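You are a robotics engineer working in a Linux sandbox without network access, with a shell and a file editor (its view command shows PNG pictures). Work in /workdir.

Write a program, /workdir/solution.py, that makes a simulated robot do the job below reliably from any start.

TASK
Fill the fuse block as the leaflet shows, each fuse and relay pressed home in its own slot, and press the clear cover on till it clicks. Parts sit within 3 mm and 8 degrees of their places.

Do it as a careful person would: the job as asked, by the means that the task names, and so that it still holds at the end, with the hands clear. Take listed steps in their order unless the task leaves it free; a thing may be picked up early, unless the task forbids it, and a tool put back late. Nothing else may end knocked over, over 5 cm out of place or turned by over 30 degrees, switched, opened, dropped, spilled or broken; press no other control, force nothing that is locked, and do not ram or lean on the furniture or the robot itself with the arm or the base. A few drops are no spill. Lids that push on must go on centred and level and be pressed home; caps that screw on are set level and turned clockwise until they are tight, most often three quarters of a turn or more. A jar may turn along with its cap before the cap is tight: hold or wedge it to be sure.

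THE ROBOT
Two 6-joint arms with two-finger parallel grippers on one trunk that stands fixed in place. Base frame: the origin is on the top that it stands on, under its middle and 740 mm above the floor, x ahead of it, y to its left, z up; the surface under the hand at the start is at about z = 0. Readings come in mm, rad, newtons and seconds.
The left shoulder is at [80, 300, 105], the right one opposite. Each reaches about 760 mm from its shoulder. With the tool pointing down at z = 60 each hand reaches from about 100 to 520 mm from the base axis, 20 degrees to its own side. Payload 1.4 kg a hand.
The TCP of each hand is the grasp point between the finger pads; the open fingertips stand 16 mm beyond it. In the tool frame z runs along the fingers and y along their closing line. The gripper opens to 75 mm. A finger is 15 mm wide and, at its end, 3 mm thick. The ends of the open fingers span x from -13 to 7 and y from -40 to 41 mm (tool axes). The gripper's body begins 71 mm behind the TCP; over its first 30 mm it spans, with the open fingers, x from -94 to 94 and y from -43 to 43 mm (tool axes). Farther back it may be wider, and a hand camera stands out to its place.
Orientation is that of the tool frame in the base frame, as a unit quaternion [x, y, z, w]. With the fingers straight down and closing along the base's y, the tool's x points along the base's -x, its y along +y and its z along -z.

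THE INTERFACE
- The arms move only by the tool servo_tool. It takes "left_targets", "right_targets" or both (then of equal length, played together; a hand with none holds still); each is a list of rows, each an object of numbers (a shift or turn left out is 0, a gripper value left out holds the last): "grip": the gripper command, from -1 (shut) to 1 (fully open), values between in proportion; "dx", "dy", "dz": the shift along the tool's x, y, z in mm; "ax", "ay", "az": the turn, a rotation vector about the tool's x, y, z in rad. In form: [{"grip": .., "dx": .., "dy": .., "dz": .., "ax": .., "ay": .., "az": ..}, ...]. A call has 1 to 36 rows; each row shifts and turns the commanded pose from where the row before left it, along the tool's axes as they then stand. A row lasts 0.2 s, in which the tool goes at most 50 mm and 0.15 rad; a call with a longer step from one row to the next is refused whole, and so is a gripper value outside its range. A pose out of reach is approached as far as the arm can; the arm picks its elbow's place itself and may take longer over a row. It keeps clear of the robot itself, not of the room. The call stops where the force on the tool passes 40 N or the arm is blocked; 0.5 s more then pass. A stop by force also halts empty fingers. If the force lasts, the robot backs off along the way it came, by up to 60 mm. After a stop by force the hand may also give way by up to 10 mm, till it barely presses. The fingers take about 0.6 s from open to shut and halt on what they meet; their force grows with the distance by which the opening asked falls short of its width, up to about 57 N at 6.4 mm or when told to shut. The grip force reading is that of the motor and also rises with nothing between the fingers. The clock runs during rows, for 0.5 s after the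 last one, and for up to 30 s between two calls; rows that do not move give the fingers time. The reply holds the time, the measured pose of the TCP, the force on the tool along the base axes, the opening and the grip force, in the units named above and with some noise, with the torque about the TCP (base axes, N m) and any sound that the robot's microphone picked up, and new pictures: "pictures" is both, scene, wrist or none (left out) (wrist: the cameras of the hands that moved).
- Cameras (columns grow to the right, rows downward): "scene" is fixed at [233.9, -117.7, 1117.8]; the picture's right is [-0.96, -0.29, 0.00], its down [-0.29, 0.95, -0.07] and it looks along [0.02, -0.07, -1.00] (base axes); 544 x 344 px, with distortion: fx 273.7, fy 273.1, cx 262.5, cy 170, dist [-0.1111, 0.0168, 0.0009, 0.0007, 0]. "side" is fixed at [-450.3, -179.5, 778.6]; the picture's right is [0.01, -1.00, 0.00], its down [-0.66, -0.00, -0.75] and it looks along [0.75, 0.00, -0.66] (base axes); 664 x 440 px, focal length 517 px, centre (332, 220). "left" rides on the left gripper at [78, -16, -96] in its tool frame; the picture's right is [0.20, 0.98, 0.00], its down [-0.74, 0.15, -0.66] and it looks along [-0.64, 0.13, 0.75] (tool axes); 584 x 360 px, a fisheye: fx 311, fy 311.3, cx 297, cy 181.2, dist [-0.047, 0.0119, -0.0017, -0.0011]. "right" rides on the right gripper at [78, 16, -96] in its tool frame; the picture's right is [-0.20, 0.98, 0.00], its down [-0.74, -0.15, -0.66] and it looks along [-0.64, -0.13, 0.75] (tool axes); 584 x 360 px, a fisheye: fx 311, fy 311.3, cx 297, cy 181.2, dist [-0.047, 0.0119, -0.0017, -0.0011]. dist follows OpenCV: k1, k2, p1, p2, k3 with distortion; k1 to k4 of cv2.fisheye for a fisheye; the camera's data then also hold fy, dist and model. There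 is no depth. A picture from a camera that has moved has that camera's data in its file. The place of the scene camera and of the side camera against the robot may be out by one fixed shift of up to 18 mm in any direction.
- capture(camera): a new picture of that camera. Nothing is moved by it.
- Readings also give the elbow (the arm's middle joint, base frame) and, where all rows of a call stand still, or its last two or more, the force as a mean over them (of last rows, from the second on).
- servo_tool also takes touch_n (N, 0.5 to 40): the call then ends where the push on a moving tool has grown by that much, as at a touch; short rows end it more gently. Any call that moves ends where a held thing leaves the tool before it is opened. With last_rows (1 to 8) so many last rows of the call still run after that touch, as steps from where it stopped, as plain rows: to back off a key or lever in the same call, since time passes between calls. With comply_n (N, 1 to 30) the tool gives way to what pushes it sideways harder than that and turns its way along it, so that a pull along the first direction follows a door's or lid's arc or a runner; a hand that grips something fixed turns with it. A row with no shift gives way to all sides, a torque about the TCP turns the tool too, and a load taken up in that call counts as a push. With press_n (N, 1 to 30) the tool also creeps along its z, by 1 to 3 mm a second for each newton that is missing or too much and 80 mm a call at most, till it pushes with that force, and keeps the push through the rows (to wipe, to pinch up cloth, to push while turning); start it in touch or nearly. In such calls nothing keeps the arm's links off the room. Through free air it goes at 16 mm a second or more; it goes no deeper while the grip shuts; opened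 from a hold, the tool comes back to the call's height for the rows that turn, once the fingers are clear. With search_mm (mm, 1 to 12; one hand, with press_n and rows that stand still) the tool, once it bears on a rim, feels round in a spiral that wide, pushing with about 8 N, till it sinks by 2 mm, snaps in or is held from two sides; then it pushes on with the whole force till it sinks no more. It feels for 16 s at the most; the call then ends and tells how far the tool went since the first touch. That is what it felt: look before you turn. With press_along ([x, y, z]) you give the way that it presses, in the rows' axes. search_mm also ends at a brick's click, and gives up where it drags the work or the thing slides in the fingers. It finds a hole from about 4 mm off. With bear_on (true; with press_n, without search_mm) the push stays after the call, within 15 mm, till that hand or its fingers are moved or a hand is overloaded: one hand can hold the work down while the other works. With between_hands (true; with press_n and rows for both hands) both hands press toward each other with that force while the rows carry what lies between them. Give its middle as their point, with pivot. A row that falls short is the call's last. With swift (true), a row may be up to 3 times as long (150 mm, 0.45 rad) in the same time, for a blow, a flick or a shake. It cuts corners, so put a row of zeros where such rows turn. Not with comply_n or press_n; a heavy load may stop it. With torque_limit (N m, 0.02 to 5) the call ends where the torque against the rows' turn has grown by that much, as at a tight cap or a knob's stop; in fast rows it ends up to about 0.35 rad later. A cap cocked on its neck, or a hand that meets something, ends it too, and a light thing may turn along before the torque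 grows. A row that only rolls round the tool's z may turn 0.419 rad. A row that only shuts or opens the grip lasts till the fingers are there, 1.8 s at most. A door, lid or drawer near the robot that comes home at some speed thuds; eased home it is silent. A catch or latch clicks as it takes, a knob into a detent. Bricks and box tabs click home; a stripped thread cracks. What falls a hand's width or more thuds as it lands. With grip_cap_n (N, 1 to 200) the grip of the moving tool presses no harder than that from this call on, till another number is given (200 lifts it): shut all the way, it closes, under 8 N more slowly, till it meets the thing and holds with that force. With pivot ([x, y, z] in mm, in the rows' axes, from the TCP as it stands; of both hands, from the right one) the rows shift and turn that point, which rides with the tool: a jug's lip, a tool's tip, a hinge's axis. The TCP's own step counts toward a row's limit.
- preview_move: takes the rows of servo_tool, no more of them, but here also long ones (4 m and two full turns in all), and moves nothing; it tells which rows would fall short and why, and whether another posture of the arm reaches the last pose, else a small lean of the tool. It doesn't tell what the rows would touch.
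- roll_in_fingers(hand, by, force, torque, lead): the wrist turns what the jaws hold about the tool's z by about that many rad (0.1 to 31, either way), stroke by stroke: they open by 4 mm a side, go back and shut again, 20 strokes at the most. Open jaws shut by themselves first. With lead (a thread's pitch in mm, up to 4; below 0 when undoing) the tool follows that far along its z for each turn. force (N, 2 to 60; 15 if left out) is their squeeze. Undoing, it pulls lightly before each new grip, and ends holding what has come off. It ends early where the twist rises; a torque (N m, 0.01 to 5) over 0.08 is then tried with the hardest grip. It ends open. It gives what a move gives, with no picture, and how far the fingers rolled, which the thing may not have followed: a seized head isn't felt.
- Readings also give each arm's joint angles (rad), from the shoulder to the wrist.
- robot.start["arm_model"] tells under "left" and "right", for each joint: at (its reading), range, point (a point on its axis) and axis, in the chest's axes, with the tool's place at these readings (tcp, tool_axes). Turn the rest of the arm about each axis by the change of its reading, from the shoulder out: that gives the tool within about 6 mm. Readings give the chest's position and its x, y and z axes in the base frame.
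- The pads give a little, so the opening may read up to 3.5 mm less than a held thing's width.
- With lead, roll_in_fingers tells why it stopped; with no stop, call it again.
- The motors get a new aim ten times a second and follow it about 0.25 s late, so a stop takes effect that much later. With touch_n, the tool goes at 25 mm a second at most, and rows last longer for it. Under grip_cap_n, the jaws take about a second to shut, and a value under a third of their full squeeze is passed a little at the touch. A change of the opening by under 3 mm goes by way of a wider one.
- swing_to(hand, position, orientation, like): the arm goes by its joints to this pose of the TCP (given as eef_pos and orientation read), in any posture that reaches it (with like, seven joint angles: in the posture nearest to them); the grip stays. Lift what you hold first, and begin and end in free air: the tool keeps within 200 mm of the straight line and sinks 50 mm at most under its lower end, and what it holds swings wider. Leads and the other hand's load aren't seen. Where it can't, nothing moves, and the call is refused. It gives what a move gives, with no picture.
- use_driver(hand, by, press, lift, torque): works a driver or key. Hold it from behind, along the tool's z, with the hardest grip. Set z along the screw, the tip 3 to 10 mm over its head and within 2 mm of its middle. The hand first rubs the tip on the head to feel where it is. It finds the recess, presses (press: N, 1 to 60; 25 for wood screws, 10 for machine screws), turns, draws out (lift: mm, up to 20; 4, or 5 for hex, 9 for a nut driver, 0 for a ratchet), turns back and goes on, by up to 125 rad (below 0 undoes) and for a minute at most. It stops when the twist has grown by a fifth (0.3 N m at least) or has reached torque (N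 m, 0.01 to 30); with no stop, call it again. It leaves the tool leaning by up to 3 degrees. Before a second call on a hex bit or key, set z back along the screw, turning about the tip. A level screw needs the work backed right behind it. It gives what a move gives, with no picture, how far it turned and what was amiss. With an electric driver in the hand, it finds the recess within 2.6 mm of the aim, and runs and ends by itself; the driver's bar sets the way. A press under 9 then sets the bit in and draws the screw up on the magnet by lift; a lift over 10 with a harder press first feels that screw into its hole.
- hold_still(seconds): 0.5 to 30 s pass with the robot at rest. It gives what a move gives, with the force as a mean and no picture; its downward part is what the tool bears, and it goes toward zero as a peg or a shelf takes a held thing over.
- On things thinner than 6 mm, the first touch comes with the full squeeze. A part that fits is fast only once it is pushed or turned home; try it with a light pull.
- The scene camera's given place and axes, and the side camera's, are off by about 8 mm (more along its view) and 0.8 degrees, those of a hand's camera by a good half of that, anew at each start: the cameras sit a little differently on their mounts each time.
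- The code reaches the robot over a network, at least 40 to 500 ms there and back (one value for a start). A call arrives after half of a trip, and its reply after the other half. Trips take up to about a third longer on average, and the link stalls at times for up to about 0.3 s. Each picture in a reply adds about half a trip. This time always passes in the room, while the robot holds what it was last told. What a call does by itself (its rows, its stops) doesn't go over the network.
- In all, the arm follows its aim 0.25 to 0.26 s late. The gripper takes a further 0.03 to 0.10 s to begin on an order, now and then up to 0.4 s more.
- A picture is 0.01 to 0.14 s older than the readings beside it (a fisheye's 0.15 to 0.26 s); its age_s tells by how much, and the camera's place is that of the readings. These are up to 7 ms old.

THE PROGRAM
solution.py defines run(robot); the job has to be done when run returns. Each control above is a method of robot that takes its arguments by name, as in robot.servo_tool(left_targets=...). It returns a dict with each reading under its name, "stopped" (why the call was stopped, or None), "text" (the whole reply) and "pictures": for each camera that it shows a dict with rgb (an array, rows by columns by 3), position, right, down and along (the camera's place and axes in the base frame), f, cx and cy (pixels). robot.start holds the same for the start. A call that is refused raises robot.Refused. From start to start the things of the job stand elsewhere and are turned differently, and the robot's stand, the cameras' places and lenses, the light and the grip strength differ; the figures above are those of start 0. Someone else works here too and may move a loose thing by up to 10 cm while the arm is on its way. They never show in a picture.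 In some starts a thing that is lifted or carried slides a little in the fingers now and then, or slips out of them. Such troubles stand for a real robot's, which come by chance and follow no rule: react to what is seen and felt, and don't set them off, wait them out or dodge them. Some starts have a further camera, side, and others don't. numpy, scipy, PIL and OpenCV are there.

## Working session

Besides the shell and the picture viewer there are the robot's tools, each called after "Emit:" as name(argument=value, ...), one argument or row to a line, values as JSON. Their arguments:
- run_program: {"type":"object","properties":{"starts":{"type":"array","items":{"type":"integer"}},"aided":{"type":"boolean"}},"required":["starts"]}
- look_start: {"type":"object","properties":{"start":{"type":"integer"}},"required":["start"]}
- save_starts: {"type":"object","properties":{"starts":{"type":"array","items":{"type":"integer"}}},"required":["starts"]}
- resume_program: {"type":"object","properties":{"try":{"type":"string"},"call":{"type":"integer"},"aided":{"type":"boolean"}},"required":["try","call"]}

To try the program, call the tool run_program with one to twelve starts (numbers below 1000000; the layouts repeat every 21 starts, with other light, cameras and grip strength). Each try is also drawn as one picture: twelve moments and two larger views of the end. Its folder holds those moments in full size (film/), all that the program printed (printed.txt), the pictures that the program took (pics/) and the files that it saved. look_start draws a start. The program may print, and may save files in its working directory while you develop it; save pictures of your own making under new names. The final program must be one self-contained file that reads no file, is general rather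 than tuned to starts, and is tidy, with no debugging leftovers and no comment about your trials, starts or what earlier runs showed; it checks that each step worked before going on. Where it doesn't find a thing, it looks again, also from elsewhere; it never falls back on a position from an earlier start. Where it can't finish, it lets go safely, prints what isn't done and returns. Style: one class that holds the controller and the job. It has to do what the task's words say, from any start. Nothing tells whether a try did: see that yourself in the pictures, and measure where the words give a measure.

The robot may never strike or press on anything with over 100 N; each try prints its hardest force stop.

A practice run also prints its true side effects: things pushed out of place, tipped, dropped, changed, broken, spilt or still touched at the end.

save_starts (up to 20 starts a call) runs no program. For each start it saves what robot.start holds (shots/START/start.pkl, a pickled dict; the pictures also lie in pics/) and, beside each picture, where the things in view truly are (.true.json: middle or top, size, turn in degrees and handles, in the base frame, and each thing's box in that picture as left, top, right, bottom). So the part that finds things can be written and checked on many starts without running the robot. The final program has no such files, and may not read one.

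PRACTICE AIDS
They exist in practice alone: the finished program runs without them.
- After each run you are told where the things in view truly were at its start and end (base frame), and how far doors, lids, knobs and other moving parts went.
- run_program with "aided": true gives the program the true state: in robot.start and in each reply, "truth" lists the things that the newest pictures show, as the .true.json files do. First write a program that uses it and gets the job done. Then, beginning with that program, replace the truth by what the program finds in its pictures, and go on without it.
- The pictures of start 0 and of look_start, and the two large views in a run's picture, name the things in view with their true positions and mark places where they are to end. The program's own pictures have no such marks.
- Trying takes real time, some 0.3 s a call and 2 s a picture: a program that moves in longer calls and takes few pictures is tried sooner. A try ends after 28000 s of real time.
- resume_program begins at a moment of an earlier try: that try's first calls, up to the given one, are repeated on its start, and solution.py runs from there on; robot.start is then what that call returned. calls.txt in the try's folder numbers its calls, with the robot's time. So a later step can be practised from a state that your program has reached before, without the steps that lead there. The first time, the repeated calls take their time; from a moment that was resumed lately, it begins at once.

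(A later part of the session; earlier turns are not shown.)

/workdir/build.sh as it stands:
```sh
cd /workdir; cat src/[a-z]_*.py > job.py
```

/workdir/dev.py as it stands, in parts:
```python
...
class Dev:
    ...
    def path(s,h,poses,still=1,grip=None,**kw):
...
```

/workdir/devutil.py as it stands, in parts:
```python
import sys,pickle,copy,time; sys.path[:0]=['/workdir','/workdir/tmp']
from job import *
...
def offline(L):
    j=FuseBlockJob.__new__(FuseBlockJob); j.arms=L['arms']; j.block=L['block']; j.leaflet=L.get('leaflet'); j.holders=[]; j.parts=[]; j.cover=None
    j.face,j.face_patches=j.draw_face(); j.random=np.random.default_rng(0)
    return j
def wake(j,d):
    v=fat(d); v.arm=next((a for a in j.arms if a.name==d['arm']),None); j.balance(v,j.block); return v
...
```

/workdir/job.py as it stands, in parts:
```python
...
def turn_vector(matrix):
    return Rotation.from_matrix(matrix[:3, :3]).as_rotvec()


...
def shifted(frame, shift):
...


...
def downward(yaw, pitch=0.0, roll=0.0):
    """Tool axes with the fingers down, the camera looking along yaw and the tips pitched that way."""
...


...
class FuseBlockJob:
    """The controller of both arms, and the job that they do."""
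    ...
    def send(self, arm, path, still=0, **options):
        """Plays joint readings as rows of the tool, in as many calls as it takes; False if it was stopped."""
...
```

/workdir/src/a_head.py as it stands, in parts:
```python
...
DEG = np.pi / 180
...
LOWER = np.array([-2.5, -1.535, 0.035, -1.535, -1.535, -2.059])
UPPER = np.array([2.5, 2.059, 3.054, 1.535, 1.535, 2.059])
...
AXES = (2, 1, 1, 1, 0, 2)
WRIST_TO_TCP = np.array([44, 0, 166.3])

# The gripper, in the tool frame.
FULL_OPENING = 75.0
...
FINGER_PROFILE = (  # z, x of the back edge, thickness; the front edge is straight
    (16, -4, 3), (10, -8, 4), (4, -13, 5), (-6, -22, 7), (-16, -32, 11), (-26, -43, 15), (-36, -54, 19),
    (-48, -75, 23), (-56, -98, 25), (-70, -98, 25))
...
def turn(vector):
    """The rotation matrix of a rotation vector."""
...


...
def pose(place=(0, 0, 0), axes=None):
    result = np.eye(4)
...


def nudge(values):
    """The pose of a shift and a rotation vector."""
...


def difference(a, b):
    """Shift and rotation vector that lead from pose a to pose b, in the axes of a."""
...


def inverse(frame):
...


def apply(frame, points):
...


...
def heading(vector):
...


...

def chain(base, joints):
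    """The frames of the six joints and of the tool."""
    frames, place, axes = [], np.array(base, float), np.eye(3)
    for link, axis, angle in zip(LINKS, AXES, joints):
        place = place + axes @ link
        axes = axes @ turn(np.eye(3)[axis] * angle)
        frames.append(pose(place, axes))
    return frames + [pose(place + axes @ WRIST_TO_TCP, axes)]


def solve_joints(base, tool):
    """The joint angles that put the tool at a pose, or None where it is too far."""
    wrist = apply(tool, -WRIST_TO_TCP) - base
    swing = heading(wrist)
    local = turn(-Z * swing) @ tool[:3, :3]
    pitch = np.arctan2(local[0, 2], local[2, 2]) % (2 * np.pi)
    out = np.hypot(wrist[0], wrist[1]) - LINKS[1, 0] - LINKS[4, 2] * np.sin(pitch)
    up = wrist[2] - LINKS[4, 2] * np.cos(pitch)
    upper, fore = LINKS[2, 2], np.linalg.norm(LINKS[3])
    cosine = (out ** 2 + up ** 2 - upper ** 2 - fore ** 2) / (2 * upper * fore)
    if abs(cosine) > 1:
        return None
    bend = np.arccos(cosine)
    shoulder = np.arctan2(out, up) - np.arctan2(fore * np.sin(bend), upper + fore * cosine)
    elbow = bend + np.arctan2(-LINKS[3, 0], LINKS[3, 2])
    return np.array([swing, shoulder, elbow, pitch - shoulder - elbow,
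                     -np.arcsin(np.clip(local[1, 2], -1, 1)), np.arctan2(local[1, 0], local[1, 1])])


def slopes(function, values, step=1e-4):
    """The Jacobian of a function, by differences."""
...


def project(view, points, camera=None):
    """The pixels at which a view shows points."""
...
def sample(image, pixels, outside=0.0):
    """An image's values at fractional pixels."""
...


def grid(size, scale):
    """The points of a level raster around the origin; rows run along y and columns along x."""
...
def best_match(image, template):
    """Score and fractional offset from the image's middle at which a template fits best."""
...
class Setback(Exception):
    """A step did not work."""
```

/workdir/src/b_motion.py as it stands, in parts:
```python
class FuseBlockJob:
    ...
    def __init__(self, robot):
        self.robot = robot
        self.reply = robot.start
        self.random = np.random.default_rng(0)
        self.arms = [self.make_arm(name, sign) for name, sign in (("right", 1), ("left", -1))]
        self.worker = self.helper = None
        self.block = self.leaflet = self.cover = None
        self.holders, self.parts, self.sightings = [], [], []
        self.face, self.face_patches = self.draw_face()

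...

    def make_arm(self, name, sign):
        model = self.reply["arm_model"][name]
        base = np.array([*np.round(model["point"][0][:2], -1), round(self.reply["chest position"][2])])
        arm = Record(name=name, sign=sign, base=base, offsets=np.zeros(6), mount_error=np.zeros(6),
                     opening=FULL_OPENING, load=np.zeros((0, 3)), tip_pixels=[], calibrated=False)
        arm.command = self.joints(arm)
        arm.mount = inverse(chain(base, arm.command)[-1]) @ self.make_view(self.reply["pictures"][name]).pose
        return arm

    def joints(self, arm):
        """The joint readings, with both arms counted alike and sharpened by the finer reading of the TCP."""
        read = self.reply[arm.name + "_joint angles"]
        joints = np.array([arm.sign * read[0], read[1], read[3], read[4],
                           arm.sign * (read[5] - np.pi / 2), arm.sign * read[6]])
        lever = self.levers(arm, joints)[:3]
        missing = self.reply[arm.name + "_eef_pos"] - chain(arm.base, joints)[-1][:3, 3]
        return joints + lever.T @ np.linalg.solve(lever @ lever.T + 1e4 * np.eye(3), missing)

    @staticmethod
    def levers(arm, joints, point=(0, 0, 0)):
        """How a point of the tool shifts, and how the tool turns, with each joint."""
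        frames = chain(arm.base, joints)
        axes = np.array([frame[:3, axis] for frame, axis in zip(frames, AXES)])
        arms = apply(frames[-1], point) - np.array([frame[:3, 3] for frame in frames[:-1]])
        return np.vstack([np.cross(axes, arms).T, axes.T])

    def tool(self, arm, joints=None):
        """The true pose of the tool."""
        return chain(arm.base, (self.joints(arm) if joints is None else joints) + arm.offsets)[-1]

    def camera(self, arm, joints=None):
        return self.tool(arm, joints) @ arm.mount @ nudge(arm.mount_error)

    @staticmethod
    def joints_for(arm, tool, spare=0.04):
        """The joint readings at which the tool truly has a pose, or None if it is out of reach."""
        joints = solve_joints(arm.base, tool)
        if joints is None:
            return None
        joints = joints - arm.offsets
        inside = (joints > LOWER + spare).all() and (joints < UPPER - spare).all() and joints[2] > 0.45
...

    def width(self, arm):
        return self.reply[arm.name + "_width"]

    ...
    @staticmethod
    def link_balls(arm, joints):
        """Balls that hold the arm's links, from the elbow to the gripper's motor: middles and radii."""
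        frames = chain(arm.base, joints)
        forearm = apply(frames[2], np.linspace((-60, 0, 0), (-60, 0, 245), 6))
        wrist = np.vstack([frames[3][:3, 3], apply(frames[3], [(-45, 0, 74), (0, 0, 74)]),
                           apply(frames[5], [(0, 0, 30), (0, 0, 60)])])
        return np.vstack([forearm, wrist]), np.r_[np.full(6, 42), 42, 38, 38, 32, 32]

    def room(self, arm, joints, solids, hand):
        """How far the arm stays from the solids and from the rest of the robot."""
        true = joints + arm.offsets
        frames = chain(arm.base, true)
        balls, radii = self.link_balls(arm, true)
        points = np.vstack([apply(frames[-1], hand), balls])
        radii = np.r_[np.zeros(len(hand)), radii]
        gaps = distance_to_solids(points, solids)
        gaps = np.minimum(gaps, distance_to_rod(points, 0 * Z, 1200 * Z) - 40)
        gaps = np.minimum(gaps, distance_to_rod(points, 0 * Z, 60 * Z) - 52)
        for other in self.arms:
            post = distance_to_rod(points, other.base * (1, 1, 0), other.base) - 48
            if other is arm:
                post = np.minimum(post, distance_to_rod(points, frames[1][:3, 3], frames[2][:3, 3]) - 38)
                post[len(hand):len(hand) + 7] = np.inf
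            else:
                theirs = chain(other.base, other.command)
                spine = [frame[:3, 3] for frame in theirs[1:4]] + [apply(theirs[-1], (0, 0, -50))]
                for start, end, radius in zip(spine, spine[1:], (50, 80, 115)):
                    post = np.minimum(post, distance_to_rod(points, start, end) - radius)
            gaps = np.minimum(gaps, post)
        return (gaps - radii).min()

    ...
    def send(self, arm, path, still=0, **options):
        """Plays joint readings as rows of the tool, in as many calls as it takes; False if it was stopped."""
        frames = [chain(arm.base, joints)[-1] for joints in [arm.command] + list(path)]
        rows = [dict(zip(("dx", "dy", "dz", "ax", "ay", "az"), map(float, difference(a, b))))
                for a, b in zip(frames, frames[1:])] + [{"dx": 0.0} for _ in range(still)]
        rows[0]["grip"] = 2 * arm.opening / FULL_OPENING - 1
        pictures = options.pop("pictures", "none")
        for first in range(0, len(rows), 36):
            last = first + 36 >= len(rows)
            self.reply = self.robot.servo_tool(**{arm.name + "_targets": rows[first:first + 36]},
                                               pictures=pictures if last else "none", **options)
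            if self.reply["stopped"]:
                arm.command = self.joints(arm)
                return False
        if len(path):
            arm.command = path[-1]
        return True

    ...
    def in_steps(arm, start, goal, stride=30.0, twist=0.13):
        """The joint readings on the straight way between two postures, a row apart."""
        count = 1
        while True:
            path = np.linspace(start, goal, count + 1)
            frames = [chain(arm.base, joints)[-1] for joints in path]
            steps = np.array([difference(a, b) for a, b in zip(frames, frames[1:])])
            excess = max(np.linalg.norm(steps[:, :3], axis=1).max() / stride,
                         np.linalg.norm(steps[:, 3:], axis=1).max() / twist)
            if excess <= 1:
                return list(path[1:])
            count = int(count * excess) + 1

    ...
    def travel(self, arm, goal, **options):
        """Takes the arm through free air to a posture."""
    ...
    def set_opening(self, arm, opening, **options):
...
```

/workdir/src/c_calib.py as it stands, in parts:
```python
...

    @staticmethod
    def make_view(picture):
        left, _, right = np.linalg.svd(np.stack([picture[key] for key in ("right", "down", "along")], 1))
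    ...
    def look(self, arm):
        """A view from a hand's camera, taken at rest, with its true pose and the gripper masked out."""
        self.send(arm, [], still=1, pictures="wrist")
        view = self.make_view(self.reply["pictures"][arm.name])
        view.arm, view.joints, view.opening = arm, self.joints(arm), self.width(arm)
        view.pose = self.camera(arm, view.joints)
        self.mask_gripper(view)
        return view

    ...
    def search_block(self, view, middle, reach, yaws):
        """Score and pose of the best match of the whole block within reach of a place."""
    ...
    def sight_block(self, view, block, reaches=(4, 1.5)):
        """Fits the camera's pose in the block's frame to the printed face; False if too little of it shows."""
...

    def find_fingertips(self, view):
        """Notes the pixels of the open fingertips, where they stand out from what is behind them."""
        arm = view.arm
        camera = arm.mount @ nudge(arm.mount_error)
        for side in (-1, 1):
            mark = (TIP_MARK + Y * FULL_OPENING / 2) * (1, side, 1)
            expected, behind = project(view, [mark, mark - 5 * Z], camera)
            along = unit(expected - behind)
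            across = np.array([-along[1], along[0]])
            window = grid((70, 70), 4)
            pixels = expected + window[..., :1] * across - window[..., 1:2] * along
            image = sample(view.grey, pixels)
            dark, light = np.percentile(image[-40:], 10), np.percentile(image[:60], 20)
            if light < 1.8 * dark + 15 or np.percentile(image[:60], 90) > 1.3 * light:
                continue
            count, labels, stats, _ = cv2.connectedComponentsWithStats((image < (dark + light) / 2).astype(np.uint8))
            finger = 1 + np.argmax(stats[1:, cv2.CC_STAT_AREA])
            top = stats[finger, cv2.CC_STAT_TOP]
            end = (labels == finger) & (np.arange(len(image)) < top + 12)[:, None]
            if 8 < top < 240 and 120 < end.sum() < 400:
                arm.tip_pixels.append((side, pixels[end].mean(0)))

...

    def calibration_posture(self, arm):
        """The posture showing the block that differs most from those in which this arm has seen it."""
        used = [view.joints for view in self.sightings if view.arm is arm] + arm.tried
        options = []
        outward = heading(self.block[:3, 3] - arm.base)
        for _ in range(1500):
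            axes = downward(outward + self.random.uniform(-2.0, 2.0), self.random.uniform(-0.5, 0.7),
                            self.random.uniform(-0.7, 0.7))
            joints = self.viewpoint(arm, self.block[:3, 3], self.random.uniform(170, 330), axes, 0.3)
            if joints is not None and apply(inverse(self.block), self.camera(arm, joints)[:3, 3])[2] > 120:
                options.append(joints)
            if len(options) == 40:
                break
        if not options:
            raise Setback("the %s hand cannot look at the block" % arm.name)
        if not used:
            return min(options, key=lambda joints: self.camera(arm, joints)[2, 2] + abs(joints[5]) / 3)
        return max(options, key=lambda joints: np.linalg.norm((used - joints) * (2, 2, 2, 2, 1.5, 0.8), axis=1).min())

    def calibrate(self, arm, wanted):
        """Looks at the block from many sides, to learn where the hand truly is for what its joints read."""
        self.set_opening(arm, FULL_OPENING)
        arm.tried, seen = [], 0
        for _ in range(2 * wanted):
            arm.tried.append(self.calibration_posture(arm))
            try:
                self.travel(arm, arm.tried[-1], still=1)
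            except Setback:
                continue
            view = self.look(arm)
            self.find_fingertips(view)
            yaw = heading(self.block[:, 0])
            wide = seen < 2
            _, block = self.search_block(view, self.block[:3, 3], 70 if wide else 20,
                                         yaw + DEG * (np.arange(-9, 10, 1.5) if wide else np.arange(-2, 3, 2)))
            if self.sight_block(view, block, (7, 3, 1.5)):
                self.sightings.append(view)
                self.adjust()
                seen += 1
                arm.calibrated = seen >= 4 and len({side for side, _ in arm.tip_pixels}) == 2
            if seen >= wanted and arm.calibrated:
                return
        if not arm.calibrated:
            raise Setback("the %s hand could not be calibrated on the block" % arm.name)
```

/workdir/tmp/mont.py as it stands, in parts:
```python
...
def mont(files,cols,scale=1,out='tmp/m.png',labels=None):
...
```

View /workdir/tmp/m.png

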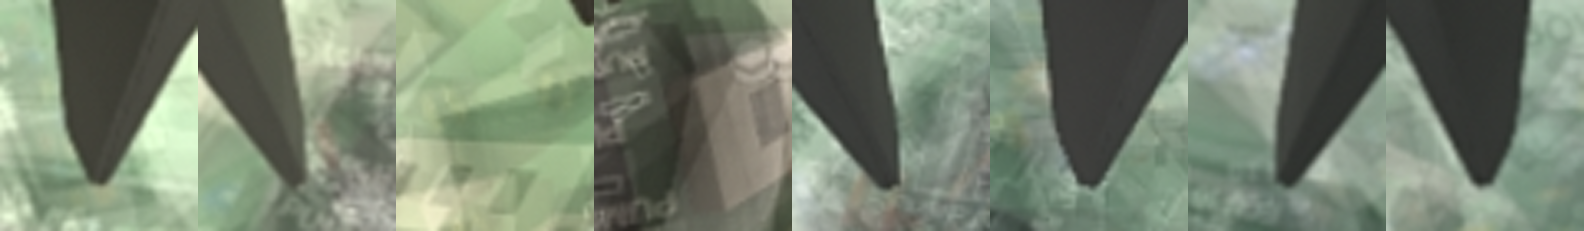

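```bash
cd /workdir && python3 - <<'E'
s=open('src/a_head.py').read()
s=s.replace('''WRIST_TO_TCP = np.array([44, 0, 166.3])
''','''WRIST_TO_TCP = np.array([44, 0, 166.3])
BACKLASH = 0.13 * DEG
''')
s=s.replace('''def chain(base, joints):
    """The frames of the six joints and of the tool."""
    frames, place, axes = [], np.array(base, float), np.eye(3)
''','''def chain(stand, joints):
    """The frames of the six joints and of the tool."""
    frames, place, axes = [], stand[:3, 3], stand[:3, :3]
''')
s=s.replace('''def solve_joints(base, tool):
    """The joint angles that put the tool at a pose, or None where it is too far."""
    wrist = apply(tool, -WRIST_TO_TCP) - base
''','''def sag(joints):
    """How far the joints give under the arm's own weight."""
    upper, fore, hand = np.cumsum(joints[1:4])
    wrist = np.sin(hand) * (0.83 + 0.52 * np.cos(joints[4]))
    elbow = wrist + 4.4 * np.sin(fore) - 1.4 * np.cos(fore)
    shoulder = elbow + 7.8 * np.sin(upper)
    return DEG * np.array([0, 0.05 * shoulder, 0.1 * elbow, 0.35 * wrist, 0.31 * np.sin(joints[4]) * np.cos(hand), 0])


def solve_joints(stand, tool):
    """The joint angles that put the tool at a pose, or None where it is too far."""
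    tool = inverse(stand) @ tool
    wrist = apply(tool, -WRIST_TO_TCP)
''')
open('src/a_head.py','w').write(s)
s=open('src/b_motion.py').read()
a=s.index('    def make_arm'); b=s.index('    def width(')
s=s[:a]+'''    def make_arm(self, name, sign):
        model = self.reply["arm_model"][name]
        base = np.array([*np.round(model["point"][0][:2], -1), round(self.reply["chest position"][2])])
        arm = Record(name=name, sign=sign, base=base, stand=pose(base), offsets=np.zeros(6), mount_error=np.zeros(6),
                     stand_error=np.zeros(5), lag=np.zeros(6), opening=FULL_OPENING, load=np.zeros((0, 3)),
                     sightings=[], calibrated=False)
        arm.command, arm.joints = self.read_joints(arm), self.read_joints(arm)
        arm.mount = inverse(self.nominal(arm, arm.command)) @ self.make_view(self.reply["pictures"][name]).pose
        return arm

    def read_joints(self, arm):
        """The joint readings, with both arms counted alike and sharpened by the finer reading of the TCP."""
        read = self.reply[arm.name + "_joint angles"]
        joints = np.array([arm.sign * read[0], read[1], read[3], read[4],
                           arm.sign * (read[5] - np.pi / 2), arm.sign * read[6]])
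        lever = slopes(lambda values: self.nominal(arm, values)[:3, 3], joints)
        missing = self.reply[arm.name + "_eef_pos"] - self.nominal(arm, joints)[:3, 3]
        return joints + lever.T @ np.linalg.solve(lever @ lever.T + 1e4 * np.eye(3), missing)

    def take_reply(self, arm, reply, path=()):
        """Notes where the joints are now; the first one trails its motor on the side that it came from."""
        self.reply = reply
        read, swing = self.read_joints(arm), arm.joints[0]
        for angle in [joints[0] for joints in path if abs(joints[0] - read[0]) > 0.015] + [read[0]]:
            swing = np.clip(swing, angle - BACKLASH, angle + BACKLASH)
        arm.joints = np.r_[swing, read[1:]]

    @staticmethod
    def nominal(arm, joints):
        """The pose of the tool as the robot itself reckons it."""
        return chain(pose(arm.base), joints)[-1]

    @staticmethod
    def frames(arm, joints):
        return chain(arm.stand, joints + arm.offsets + sag(joints))

    def tool(self, arm, joints=None):
        """The true pose of the tool."""
        return self.frames(arm, arm.joints if joints is None else joints)[-1]

    def camera(self, arm, joints=None):
        return self.tool(arm, joints) @ arm.mount @ nudge(arm.mount_error)

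    @staticmethod
    def joints_for(arm, tool, spare=0.04):
        """The joint readings at which the tool truly has a pose, or None if it is out of reach."""
        joints = solve_joints(arm.stand, tool)
        if joints is None:
            return None
        joints = joints - arm.offsets
        joints = joints - sag(joints)
        inside = (joints > LOWER + spare).all() and (joints < UPPER - spare).all() and joints[2] > 0.45
        return joints if inside else None

'''+s[b:]
s=s.replace('self.holders, self.parts, self.sightings = [], [], []','self.holders, self.parts = [], []')
s=s.replace('''    def link_balls(arm, joints):
        """Balls that hold the arm's links, from the elbow to the gripper's motor: middles and radii."""
        frames = chain(arm.base, joints)
''','''    def link_balls(frames):
        """Balls that hold the arm's links, from the elbow to the gripper's motor: middles and radii."""
''')
s=s.replace('''        true = joints + arm.offsets
        frames = chain(arm.base, true)
        balls, radii = self.link_balls(arm, true)
''','''        frames = self.frames(arm, joints)
        balls, radii = self.link_balls(frames)
''')
s=s.replace('theirs = chain(other.base, other.command)','theirs = self.frames(other, other.command)')
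s=s.replace('frames = [chain(arm.base, joints)[-1] for joints in [arm.command] + list(path)]','frames = [self.nominal(arm, joints) for joints in [arm.command] + list(path)]')
s=s.replace('''            self.reply = self.robot.servo_tool(**{arm.name + "_targets": rows[first:first + 36]},
                                               pictures=pictures if last else "none", **options)
            if self.reply["stopped"]:
                arm.command = self.joints(arm)
''','''            reply = self.robot.servo_tool(**{arm.name + "_targets": rows[first:first + 36]},
                                          pictures=pictures if last else "none", **options)
            self.take_reply(arm, reply, path[first:first + 36])
            if reply["stopped"]:
                arm.command = arm.joints
''')
s=s.replace('''    @staticmethod
    def in_steps(arm,''','''    def in_steps(self, arm,''').replace('frames = [chain(arm.base, joints)[-1] for joints in path]','frames = [self.nominal(arm, joints) for joints in path]')
open('src/b_motion.py','w').write(s)
s=open('src/c_calib.py').read()
s=s.replace('arm, self.joints(arm), self.width(arm)','arm, arm.joints, self.width(arm)')
a=s.index('    def find_fingertips'); b=s.index('    def calibration_posture')
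s=s[:a]+'''    def find_fingertips(self, arm):
        """The open fingertips, in the tool frame and as pixels: they stay sharp in the mean of the sightings."""
        lens, camera = arm.sightings[0], arm.mount @ nudge(arm.mount_error)
        image = np.mean([np.minimum(view.grey, np.percentile(view.grey, 60)) for view in arm.sightings], 0)
        tips = []
        for side in (-1, 1):
            mark = np.array([FINGER_FRONT, side * FULL_OPENING / 2, 16])
            pixel = project(lens, mark, camera)
            outline = np.array([(x, side * (FULL_OPENING / 2 + y), z) for z, back, thickness in FINGER_PROFILE[:4]
                                for x in (back, FINGER_FRONT) for y in (0, thickness - 1)])
            template = np.full((160, 160), 255, np.uint8)
            hull = cv2.convexHull(np.round((project(lens, outline, camera) - pixel + (20, 10)) * 4 - 0.5).astype(np.int32))
            template = cv2.resize(cv2.fillConvexPoly(template, hull, 0), (40, 40), interpolation=cv2.INTER_AREA)
            window = sample(image, pixel + (0, 10) + grid((110, 110), 1)[..., :2])
            score, offset = best_match(window, cv2.GaussianBlur(template.astype(np.float32), (0, 0), 0.8))
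            if score > 0.7:
                tips.append((mark, pixel + offset))
        return tips

    def adjust(self, arm, tips=()):
        """Fits the arm's stand, joint zeros and camera mount to its sightings; the worker also places the block."""
        block, leads = self.block, arm is self.worker
        usual = np.r_[np.array([100, 100, 0.2]) * (1 if leads else 1e-6), np.array([0.4, 0.7, 0.7, 1.5, 1.5, 2.5]) * DEG,
                      np.full(3, 4.0), np.full(3, 0.6 * DEG), np.full(2, 1e-4 if leads else 12), 3, DEG, DEG]
        weights = []
        for view in arm.sightings:
            here = self.camera(arm, view.joints)
            play = slopes(lambda joints: difference(here, self.camera(arm, joints)), view.joints)
            play = play * DEG * np.array([0.06, 0.04, 0.04, 0.06, 0.05, 0.06])
            weights.append(np.linalg.cholesky(np.linalg.inv(view.spread + play @ play.T)).T)

        def misses(scaled):
            place, arm.offsets, arm.mount_error, arm.stand_error = np.split(scaled * usual, (3, 9, 15))
            self.block = block @ pose((*place[:2], 0), turn(Z * place[2]))
            arm.stand = pose(arm.base) @ nudge(np.r_[arm.stand_error, 0])
            result = [weight @ difference(self.camera(arm, view.joints), self.block @ view.in_block)
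                      for view, weight in zip(arm.sightings, weights)]
            result += [(project(arm.sightings[0], mark, arm.mount @ nudge(arm.mount_error)) - pixel) / 0.5
                       for mark, pixel in tips]
            return np.concatenate(result + [scaled])

        start = np.r_[np.zeros(3), arm.offsets, arm.mount_error, arm.stand_error] / usual
        fit = least_squares(misses, start, loss="soft_l1", f_scale=2.0, max_nfev=30)
        return np.sqrt(np.mean(misses(fit.x) ** 2))

'''+s[b:]
s=s.replace('used = [view.joints for view in self.sightings if view.arm is arm] + arm.tried\n        ','').replace('def calibration_posture(self, arm):','def calibration_posture(self, arm, used):').replace("those in which this arm has seen it","those used so far")
a=s.index('    def calibrate(')
s=s[:a]+'''    def calibrate(self, arm, wanted=10):
        """Looks at the block from many sides, to learn where the hand truly is for what its joints read."""
        self.set_opening(arm, FULL_OPENING)
        used = []
        for _ in range(3 * wanted):
            used.append(self.calibration_posture(arm, used))
            try:
                self.travel(arm, used[-1], still=1)
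            except Setback:
                continue
            view = self.look(arm)
            yaw = heading(self.block[:, 0])
            wide = len(arm.sightings) < 2
            _, block = self.search_block(view, self.block[:3, 3], 70 if wide else 20,
                                         yaw + DEG * (np.arange(-9, 10, 1.5) if wide else np.arange(-2, 3, 2)))
            if not self.sight_block(view, block, (7, 3, 1.5)):
                continue
            arm.sightings.append(view)
            tips = self.find_fingertips(arm) if len(arm.sightings) >= 4 else ()
            arm.calibrated = self.adjust(arm, tips) < 2 and len(tips) == 2
            if arm.calibrated and len(arm.sightings) >= wanted:
                return
        if not arm.calibrated:
            raise Setback("the %s hand could not be calibrated on the block" % arm.name)

'''
open('src/c_calib.py','w').write(s)
E
sh build.sh
cat > tmp/t_tip2.py <<'E'
import sys; sys.path[:0]=['/workdir']
from devutil import *
for r,B in (('008_start12',pose((319,-218.3,44),turn(-Z*90*DEG))),('008_start4',pose((373.3,-219.2,44),turn(-Z*45*DEG)))):
    L=pickle.load(open(f'runs/{r}/log.pkl','rb')); j=offline(L); j.worker=j.arms[0]; j.block=B
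    for a in j.arms:
        a.offsets=np.zeros(6); a.mount_error=np.zeros(6); a.stand_error=np.zeros(5); a.stand=pose(a.base)
        a.sightings=[wake(j,d) for d in L['sightings'] if d['arm']==a.name]
        print(r,a.name,j.adjust(a),a.offsets/DEG,a.mount_error[:3],a.mount_error[3:]/DEG,a.stand_error[:3],a.stand_error[3:]/DEG)
        for k in range(2):
            tips=j.find_fingertips(a); cam=a.mount@nudge(a.mount_error)
            print('   ',[ (p-project(a.sightings[0],m,cam)) for m,p in tips],end=' ')
            print(round(j.adjust(a,tips),2),a.offsets/DEG,a.mount_error[:3],a.mount_error[3:]/DEG)
E
python3 tmp/t_tip2.py
```

```text
008_start12 right 0.8496040567900992 [ 0.    0.44 -0.82 -2.16 -0.1   0.77] [-0.77  2.22  3.56] [-0.01  0.07  0.19] [-0.    0.    0.61] [-0.19 -0.99]
    [array([ 0.69, -0.73]), array([ 1.36, -0.14])] 0.84 [ 0.    0.45 -0.79 -2.18 -0.09  1.19] [-1.7   2.4   3.59] [ 0.01  0.35 -0.1 ]
    [array([0.06, 0.26]), array([ 0.46, -0.36])] 0.84 [ 0.    0.45 -0.8  -2.18 -0.09  1.17] [-1.68  2.36  3.61] [ 0.    0.33 -0.07]
008_start12 left 0.7364702677386299 [ 0.29 -0.03 -0.4   2.5   0.33  3.74] [ 6.11 -5.19 -0.42] [0.38 0.27 0.17] [21.13 -0.87 -2.06] [ 0.5  -0.71]
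    [array([-0.89,  1.39]), array([-0.06,  1.37])] 0.74 [ 0.29 -0.01 -0.36  2.38  0.33  3.65] [ 6.41 -5.83  0.23] [0.37 0.21 0.23]
    [array([-0.28, -0.19]), array([-0.03,  0.09])] 0.74 [ 0.29 -0.   -0.36  2.39  0.33  3.65] [ 6.44 -5.76  0.27] [0.37 0.2  0.24]
008_start4 right 0.7092323185147683 [ 0.    0.5  -0.31  0.37  1.08  3.33] [ 0.29 -0.9  -1.64] [ 0.12 -0.05  0.15] [ 0. -0. -2.] [-0.02 -1.18]
    [array([0.29, 2.89]), array([4.19, 4.56])] 0.95 [ 0.    0.59 -0.69  0.54  1.09  4.18] [-1.84 -2.64  0.07] [ 0.06  0.53 -0.45]
    [array([-0.12,  0.34]), array([1.07, 0.74])] 0.95 [ 0.    0.59 -0.69  0.53  1.09  4.33] [-2.15 -2.63  0.09] [ 0.06  0.62 -0.57]
008_start4 left 0.6854279556797346 [-0.07 -0.1  -0.08  1.51  0.45  5.3 ] [ 5.62 -3.63 -7.41] [0.27 0.48 0.42] [7.89 0.56 0.11] [ 0.22 -0.5 ]
    [array([-0.96,  4.07]), array([1.09, 0.73])] 0.8 [ 0.13 -0.07 -0.18  1.47  0.38  4.7 ] [ 6.82 -4.78 -6.18] [ 0.22 -0.04  1.14]
    [array([-0.89,  2.11]), array([ 0.28, -0.48])] 0.87 [ 0.15 -0.09 -0.16  1.43  0.37  4.31] [ 7.7  -5.02 -5.65] [ 0.22 -0.31  1.47]
```

```bash
cd /workdir && cat >> tmp/t_tip2.py <<'E'
        ims=globals().setdefault('ims',[]); lens=a.sightings[0]; cam=a.mount@nudge(a.mount_error)
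        image = np.mean([np.minimum(view.grey, np.percentile(view.grey, 60)) for view in a.sightings], 0)
        for (m,p),side in zip(tips,(-1,1)):
            c=p.round().astype(int); im=np.clip(image*2.2,0,255).astype(np.uint8)[c[1]-20:c[1]+50,c[0]-30:c[0]+30]
            im=cv2.cvtColor(cv2.resize(im,None,fx=6,fy=6,interpolation=cv2.INTER_CUBIC),cv2.COLOR_GRAY2BGR)
            o=np.array([(x, side * (FULL_OPENING / 2 + y), z) for z, back, thickness in FINGER_PROFILE[:4] for x in (back, FINGER_FRONT) for y in (0, thickness - 1)])
            q=(project(lens,o,cam)-project(lens,m,cam)+p-c+(30.5,20.5))*6
            cv2.polylines(im,[cv2.convexHull(q.round().astype(np.int32))],True,(0,255,255),1); ims.append(im)
from mont import mont
mont(ims,4,1,'tmp/m.png')
E
python3 tmp/t_tip2.py >/dev/null
```

```text
(no output)
```

View /workdir/tmp/m.png

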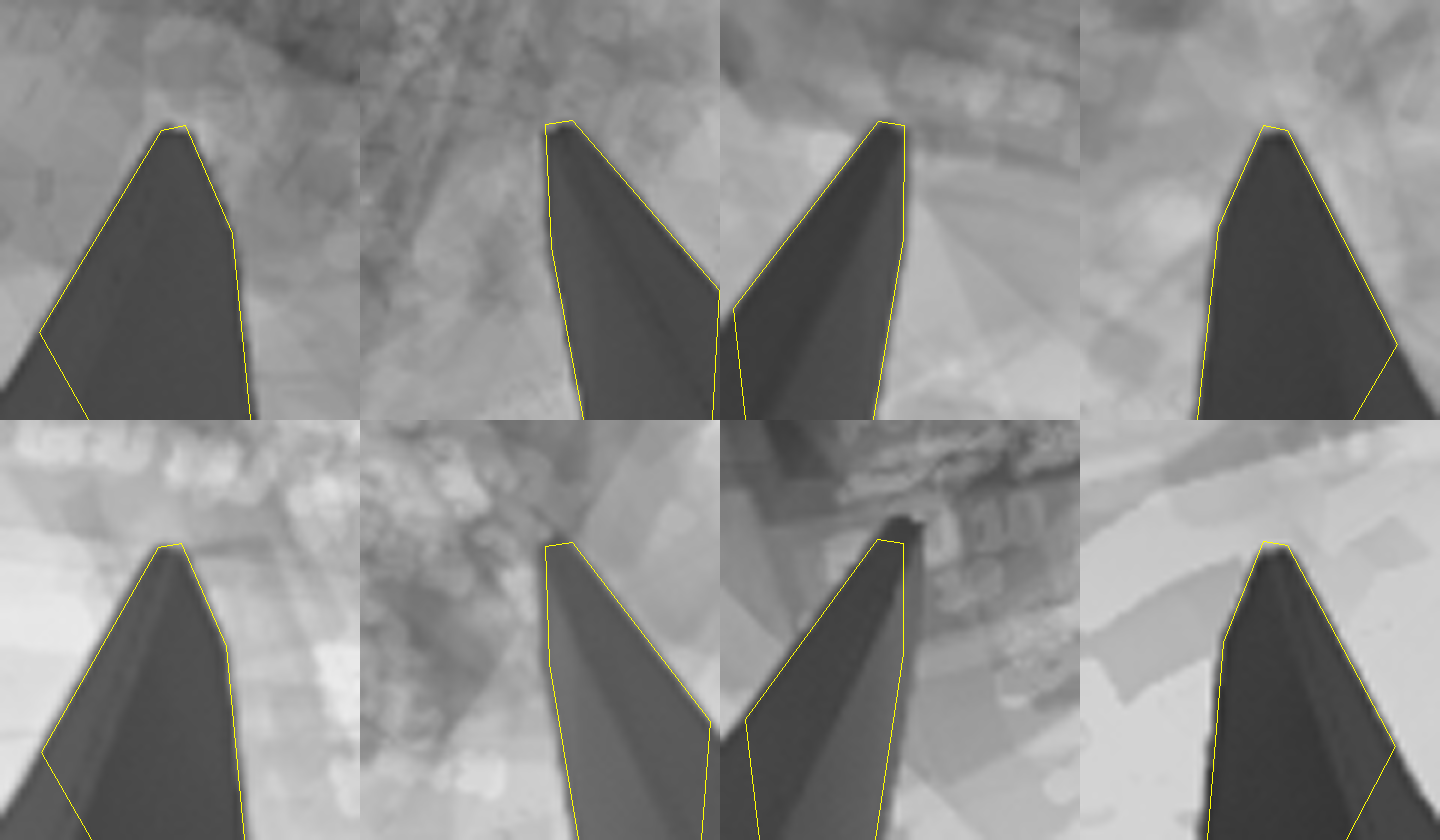

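```bash
cd /workdir && python3 - <<'E'
s=open('src/c_calib.py').read()
s=s.replace('''        image = np.mean([np.minimum(view.grey, np.percentile(view.grey, 60)) for view in arm.sightings], 0)
''','''        slope = [np.linalg.norm(np.gradient(view.rgb, axis=(0, 1)), axis=(0, 3)) for view in arm.sightings]
        image = np.mean([np.sqrt(each) for each in slope], 0) ** 2
''')
s=s.replace('''            template = np.full((160, 160), 255, np.uint8)
''','')
s=s.replace('''            template = cv2.resize(cv2.fillConvexPoly(template, hull, 0), (40, 40), interpolation=cv2.INTER_AREA)
''','''            template = cv2.polylines(np.zeros((160, 160), np.float32), [hull], True, 1.0, 3)
            template = cv2.GaussianBlur(cv2.resize(template, (40, 40), interpolation=cv2.INTER_AREA), (0, 0), 0.9)
''')
s=s.replace('''best_match(window, cv2.GaussianBlur(template.astype(np.float32), (0, 0), 0.8))
            if score > 0.7:''','''best_match(window, template)
            if score > 0.5:''')
s=s.replace("they stay sharp in the mean of the sightings","their edges are in all the sightings")
open('src/c_calib.py','w').write(s)
E
sh build.sh; sed 's/            if score > 0.5:/            print(round(score,2),end=" ")\n            if score > 0.5:/' job.py > tmp/job.py; sed -i "s#sys.path\[:0\]=\['/workdir','/workdir/tmp'\]#sys.path[:0]=['/workdir','/workdir/tmp']#" devutil.py; cp tmp/job.py job.py; rm tmp/job.py; python3 tmp/t_tip2.py; sh build.sh
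cat > solution.py <<'E'
import sys; sys.path.insert(0,'/workdir')
from devutil import *
def run(robot):
    out=open('out.txt','w'); j=FuseBlockJob(robot); a=j.arms[0]; log=[]
    j.furniture=lambda:[]
    def miss(goal):
        t=j.tool(a); return np.r_[t[:3,3]-goal[:3,3],turn_vector(t[:3,:3]@goal[:3,:3].T)/DEG]
    def say(tag,goal):
        q=j.joints_for(a,goal,0); print(tag,miss(goal),'dq',(a.joints-q)/DEG,'cmd',(a.command-q)/DEG,file=out,flush=True)
    for name,goal in (('down',pose((300,-210,125),downward(0))),('tilt',pose((340,-200,135),downward(0.3,55*DEG))),('far',pose((400,-40,125),downward(0.9)))):
        q=j.joints_for(a,goal); up=j.joints_for(a,shifted(goal,20*Z)); j.send(a,j.in_steps(a,a.command,up),still=2)
        for mode,h,side,n,tail in (('A',10,1.2,2,0),('B',10,1.2,5,0),('C',6,0.0,2,0),('D',10,1.2,1,0)):
            lag=np.zeros(6); start=j.joints_for(a,shifted(goal,h*Z))+np.array([1,0,0,0,1,1])*side*DEG
            print(name,mode,(q-start)/DEG,file=out)
            for it in range(6):
                path=j.in_steps(a,a.command,start+lag)+[start+lag]+list(np.linspace(start,q,n+1)[1:]+lag)
                j.send(a,path,still=1); say(mode+str(it),goal); lag=lag+(q-a.joints)*(1 if it<2 else 0.6 if it<4 else 0)
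            for dz in (2,4,6,9,12):
                g=shifted(goal,-dz*Z); j.send(a,[j.joints_for(a,g)+lag],still=1)
                if mode in 'AC': say('  down%d'%dz,g)
        for amp,rows,per in ((1.0,10,1),(1.0,16,2)):
            lag=np.zeros(6)
            for it in range(4):
                j.send(a,j.in_steps(a,a.command,up+j.random.normal(0,0.02,6)))
                path=j.in_steps(a,a.command,q+lag)+[q+lag+amp*DEG*np.array([.7,1,1,1,1,1])*(1-k/rows)*(-1)**(k//per) for k in range(rows+1)]
                j.send(a,path,still=1); say('dither%d.%d'%(per,it),goal); lag=lag+(q-a.joints)*(it==0)
E
```

```text
008_start12 right 0.8496040567900992 [ 0.    0.44 -0.82 -2.16 -0.1   0.77] [-0.77  2.22  3.56] [-0.01  0.07  0.19] [-0.    0.    0.61] [-0.19 -0.99]
0.86 0.74     [array([ 0.91, -2.37]), array([ 0.33, -2.43])] 0.9 [ 0.    0.45 -0.6  -2.29 -0.09  1.06] [-1.37  3.25  2.95] [0.04 0.26 0.  ]
0.86 0.76     [array([ 0.18, -0.04]), array([ 0.06, -0.84])] 0.89 [ 0.    0.45 -0.61 -2.28 -0.09  1.01] [-1.28  3.2   2.93] [0.04 0.23 0.04]
008_start12 left 0.7351834521308424 [ 0.29 -0.03 -0.4   2.5   0.33  3.74] [ 6.11 -5.19 -0.42] [0.38 0.27 0.17] [20.56 -1.04 -2.06] [ 0.5  -0.71]
0.83 0.87     [array([ 0.03, -0.73]), array([ 0.12, -0.08])] 0.73 [ 0.28 -0.05 -0.44  2.57  0.33  3.85] [ 5.88 -5.04 -0.5 ] [0.39 0.35 0.07]
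0.81 0.87     [array([ 0.04, -0.53]), array([ 0.1 , -0.03])] 0.73 [ 0.28 -0.05 -0.45  2.59  0.33  3.91] [ 5.74 -4.96 -0.61] [0.39 0.39 0.03]
008_start4 right 0.7092323185147683 [ 0.    0.5  -0.31  0.37  1.08  3.33] [ 0.29 -0.9  -1.64] [ 0.12 -0.05  0.15] [ 0. -0. -2.] [-0.02 -1.18]
0.84 0.57     [array([0.09, 1.58]), array([1.89, 1.31])] 0.76 [ 0.    0.53 -0.49  0.46  1.08  3.56] [-0.39 -1.59 -0.92] [0.1  0.11 0.01]
0.84 0.57     [array([0.03, 0.31]), array([0.81, 0.19])] 0.76 [ 0.    0.53 -0.49  0.46  1.08  3.69] [-0.66 -1.62 -0.9 ] [ 0.09  0.2  -0.09]
008_start4 left 0.6838401459559078 [-0.07 -0.11 -0.08  1.51  0.45  5.3 ] [ 5.63 -3.62 -7.41] [0.27 0.47 0.42] [6.78 0.29 0.1 ] [ 0.23 -0.51]
0.54 0.91     [array([ 1.66, -0.44]), array([ 1.18, -0.23])] 0.69 [ 0.03 -0.04 -0.26  1.67  0.43  5.69] [ 4.5  -3.47 -7.75] [0.27 0.69 0.26]
0.52 0.92     [array([0.05, 0.63]), array([ 0.22, -0.  ])] 0.69 [ 0.05 -0.04 -0.27  1.65  0.42  5.62] [ 4.65 -3.64 -7.66] [0.26 0.64 0.34]
```

Emit:
run_program(
  starts=[12],
  aided=true,
)

```text
start 12: the program crashed; ended at 223 s after 122 calls; force stops 0; side effects: none; picture: runs/009_start12/film.png
truly, at the start (base frame, mm): red small fuse middle [350.0, -20.0, 22.0], turned 0.0 degrees; blue small fuse middle [201.0, -174.0, 10.0], turned -53.0 degrees; yellow small fuse middle [326.0, -106.0, 13.0], turned 50.0 degrees; blue small fuse middle [407.0, -45.0, 10.0], turned -121.0 degrees; red small fuse middle [232.0, -227.0, 13.0], turned 101.0 degrees; green maxi fuse middle [276.0, 201.0, 5.0], turned -105.0 degrees; orange maxi fuse middle [412.0, 22.0, 5.0], turned -122.0 degrees; green maxi fuse middle [184.0, -26.0, 5.0], turned -11.0 degrees; white cube relay middle [180.0, -314.0, 19.0], turned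 -100.0 degrees; grey cube relay middle [135.0, -443.0, 19.0], turned 162.0 degrees; grey cube relay middle [376.0, -424.0, 14.0], turned -73.0 degrees; clear fuse cover middle [501.0, -524.0, 33.0], turned -171.0 degrees; leaflet middle [573.0, -133.0, 133.0], turned -90.0 degrees; relay holder middle [287.0, -516.0, 9.0], turned -94.0 degrees; fuse holder middle [305.0, 50.0, 9.0], turned -90.0 degrees
truly, at the end (base frame, mm): red small fuse middle [350.0, -20.0, 22.0], turned 0.0 degrees; blue small fuse middle [201.0, -174.0, 10.0], turned -53.0 degrees; yellow small fuse middle [326.0, -106.0, 13.0], turned 50.0 degrees; blue small fuse middle [407.0, -45.0, 10.0], turned -121.0 degrees; red small fuse middle [232.0, -227.0, 13.0], turned 101.0 degrees; green maxi fuse middle [276.0, 201.0, 5.0], turned -105.0 degrees; orange maxi fuse middle [412.0, 22.0, 5.0], turned -122.0 degrees; green maxi fuse middle [184.0, -26.0, 5.0], turned -11.0 degrees; white cube relay middle [180.0, -314.0, 19.0], turned -100.0 degrees; grey cube relay middle [135.0, -443.0, 19.0], turned 162.0 degrees; grey cube relay middle [376.0, -424.0, 14.0], turned -73.0 degrees; clear fuse cover middle [501.0, -524.0, 33.0], turned -171.0 degrees; leaflet middle [573.0, -133.0, 133.0], turned -90.0 degrees; fuse holder middle [305.0, 50.0, 9.0], turned -90.0 degrees; relay holder middle [287.0, -516.0, 9.0], turned -94.0 degrees
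Traceback (most recent call last):
  File "solution.py", line 11, in run
    q=j.joints_for(a,goal); up=j.joints_for(a,shifted(goal,20*Z)); j.send(a,j.in_steps(a,a.command,up),still=2)
                                                                            ~~~~~~~~~~^^^^^^^^^^^^^^^^
  File "/workdir/job.py", line 442, in in_steps
    path = np.linspace(start, goal, count + 1)
TypeError: unsupported operand type(s) for -: 'NoneType' and 'float'
```

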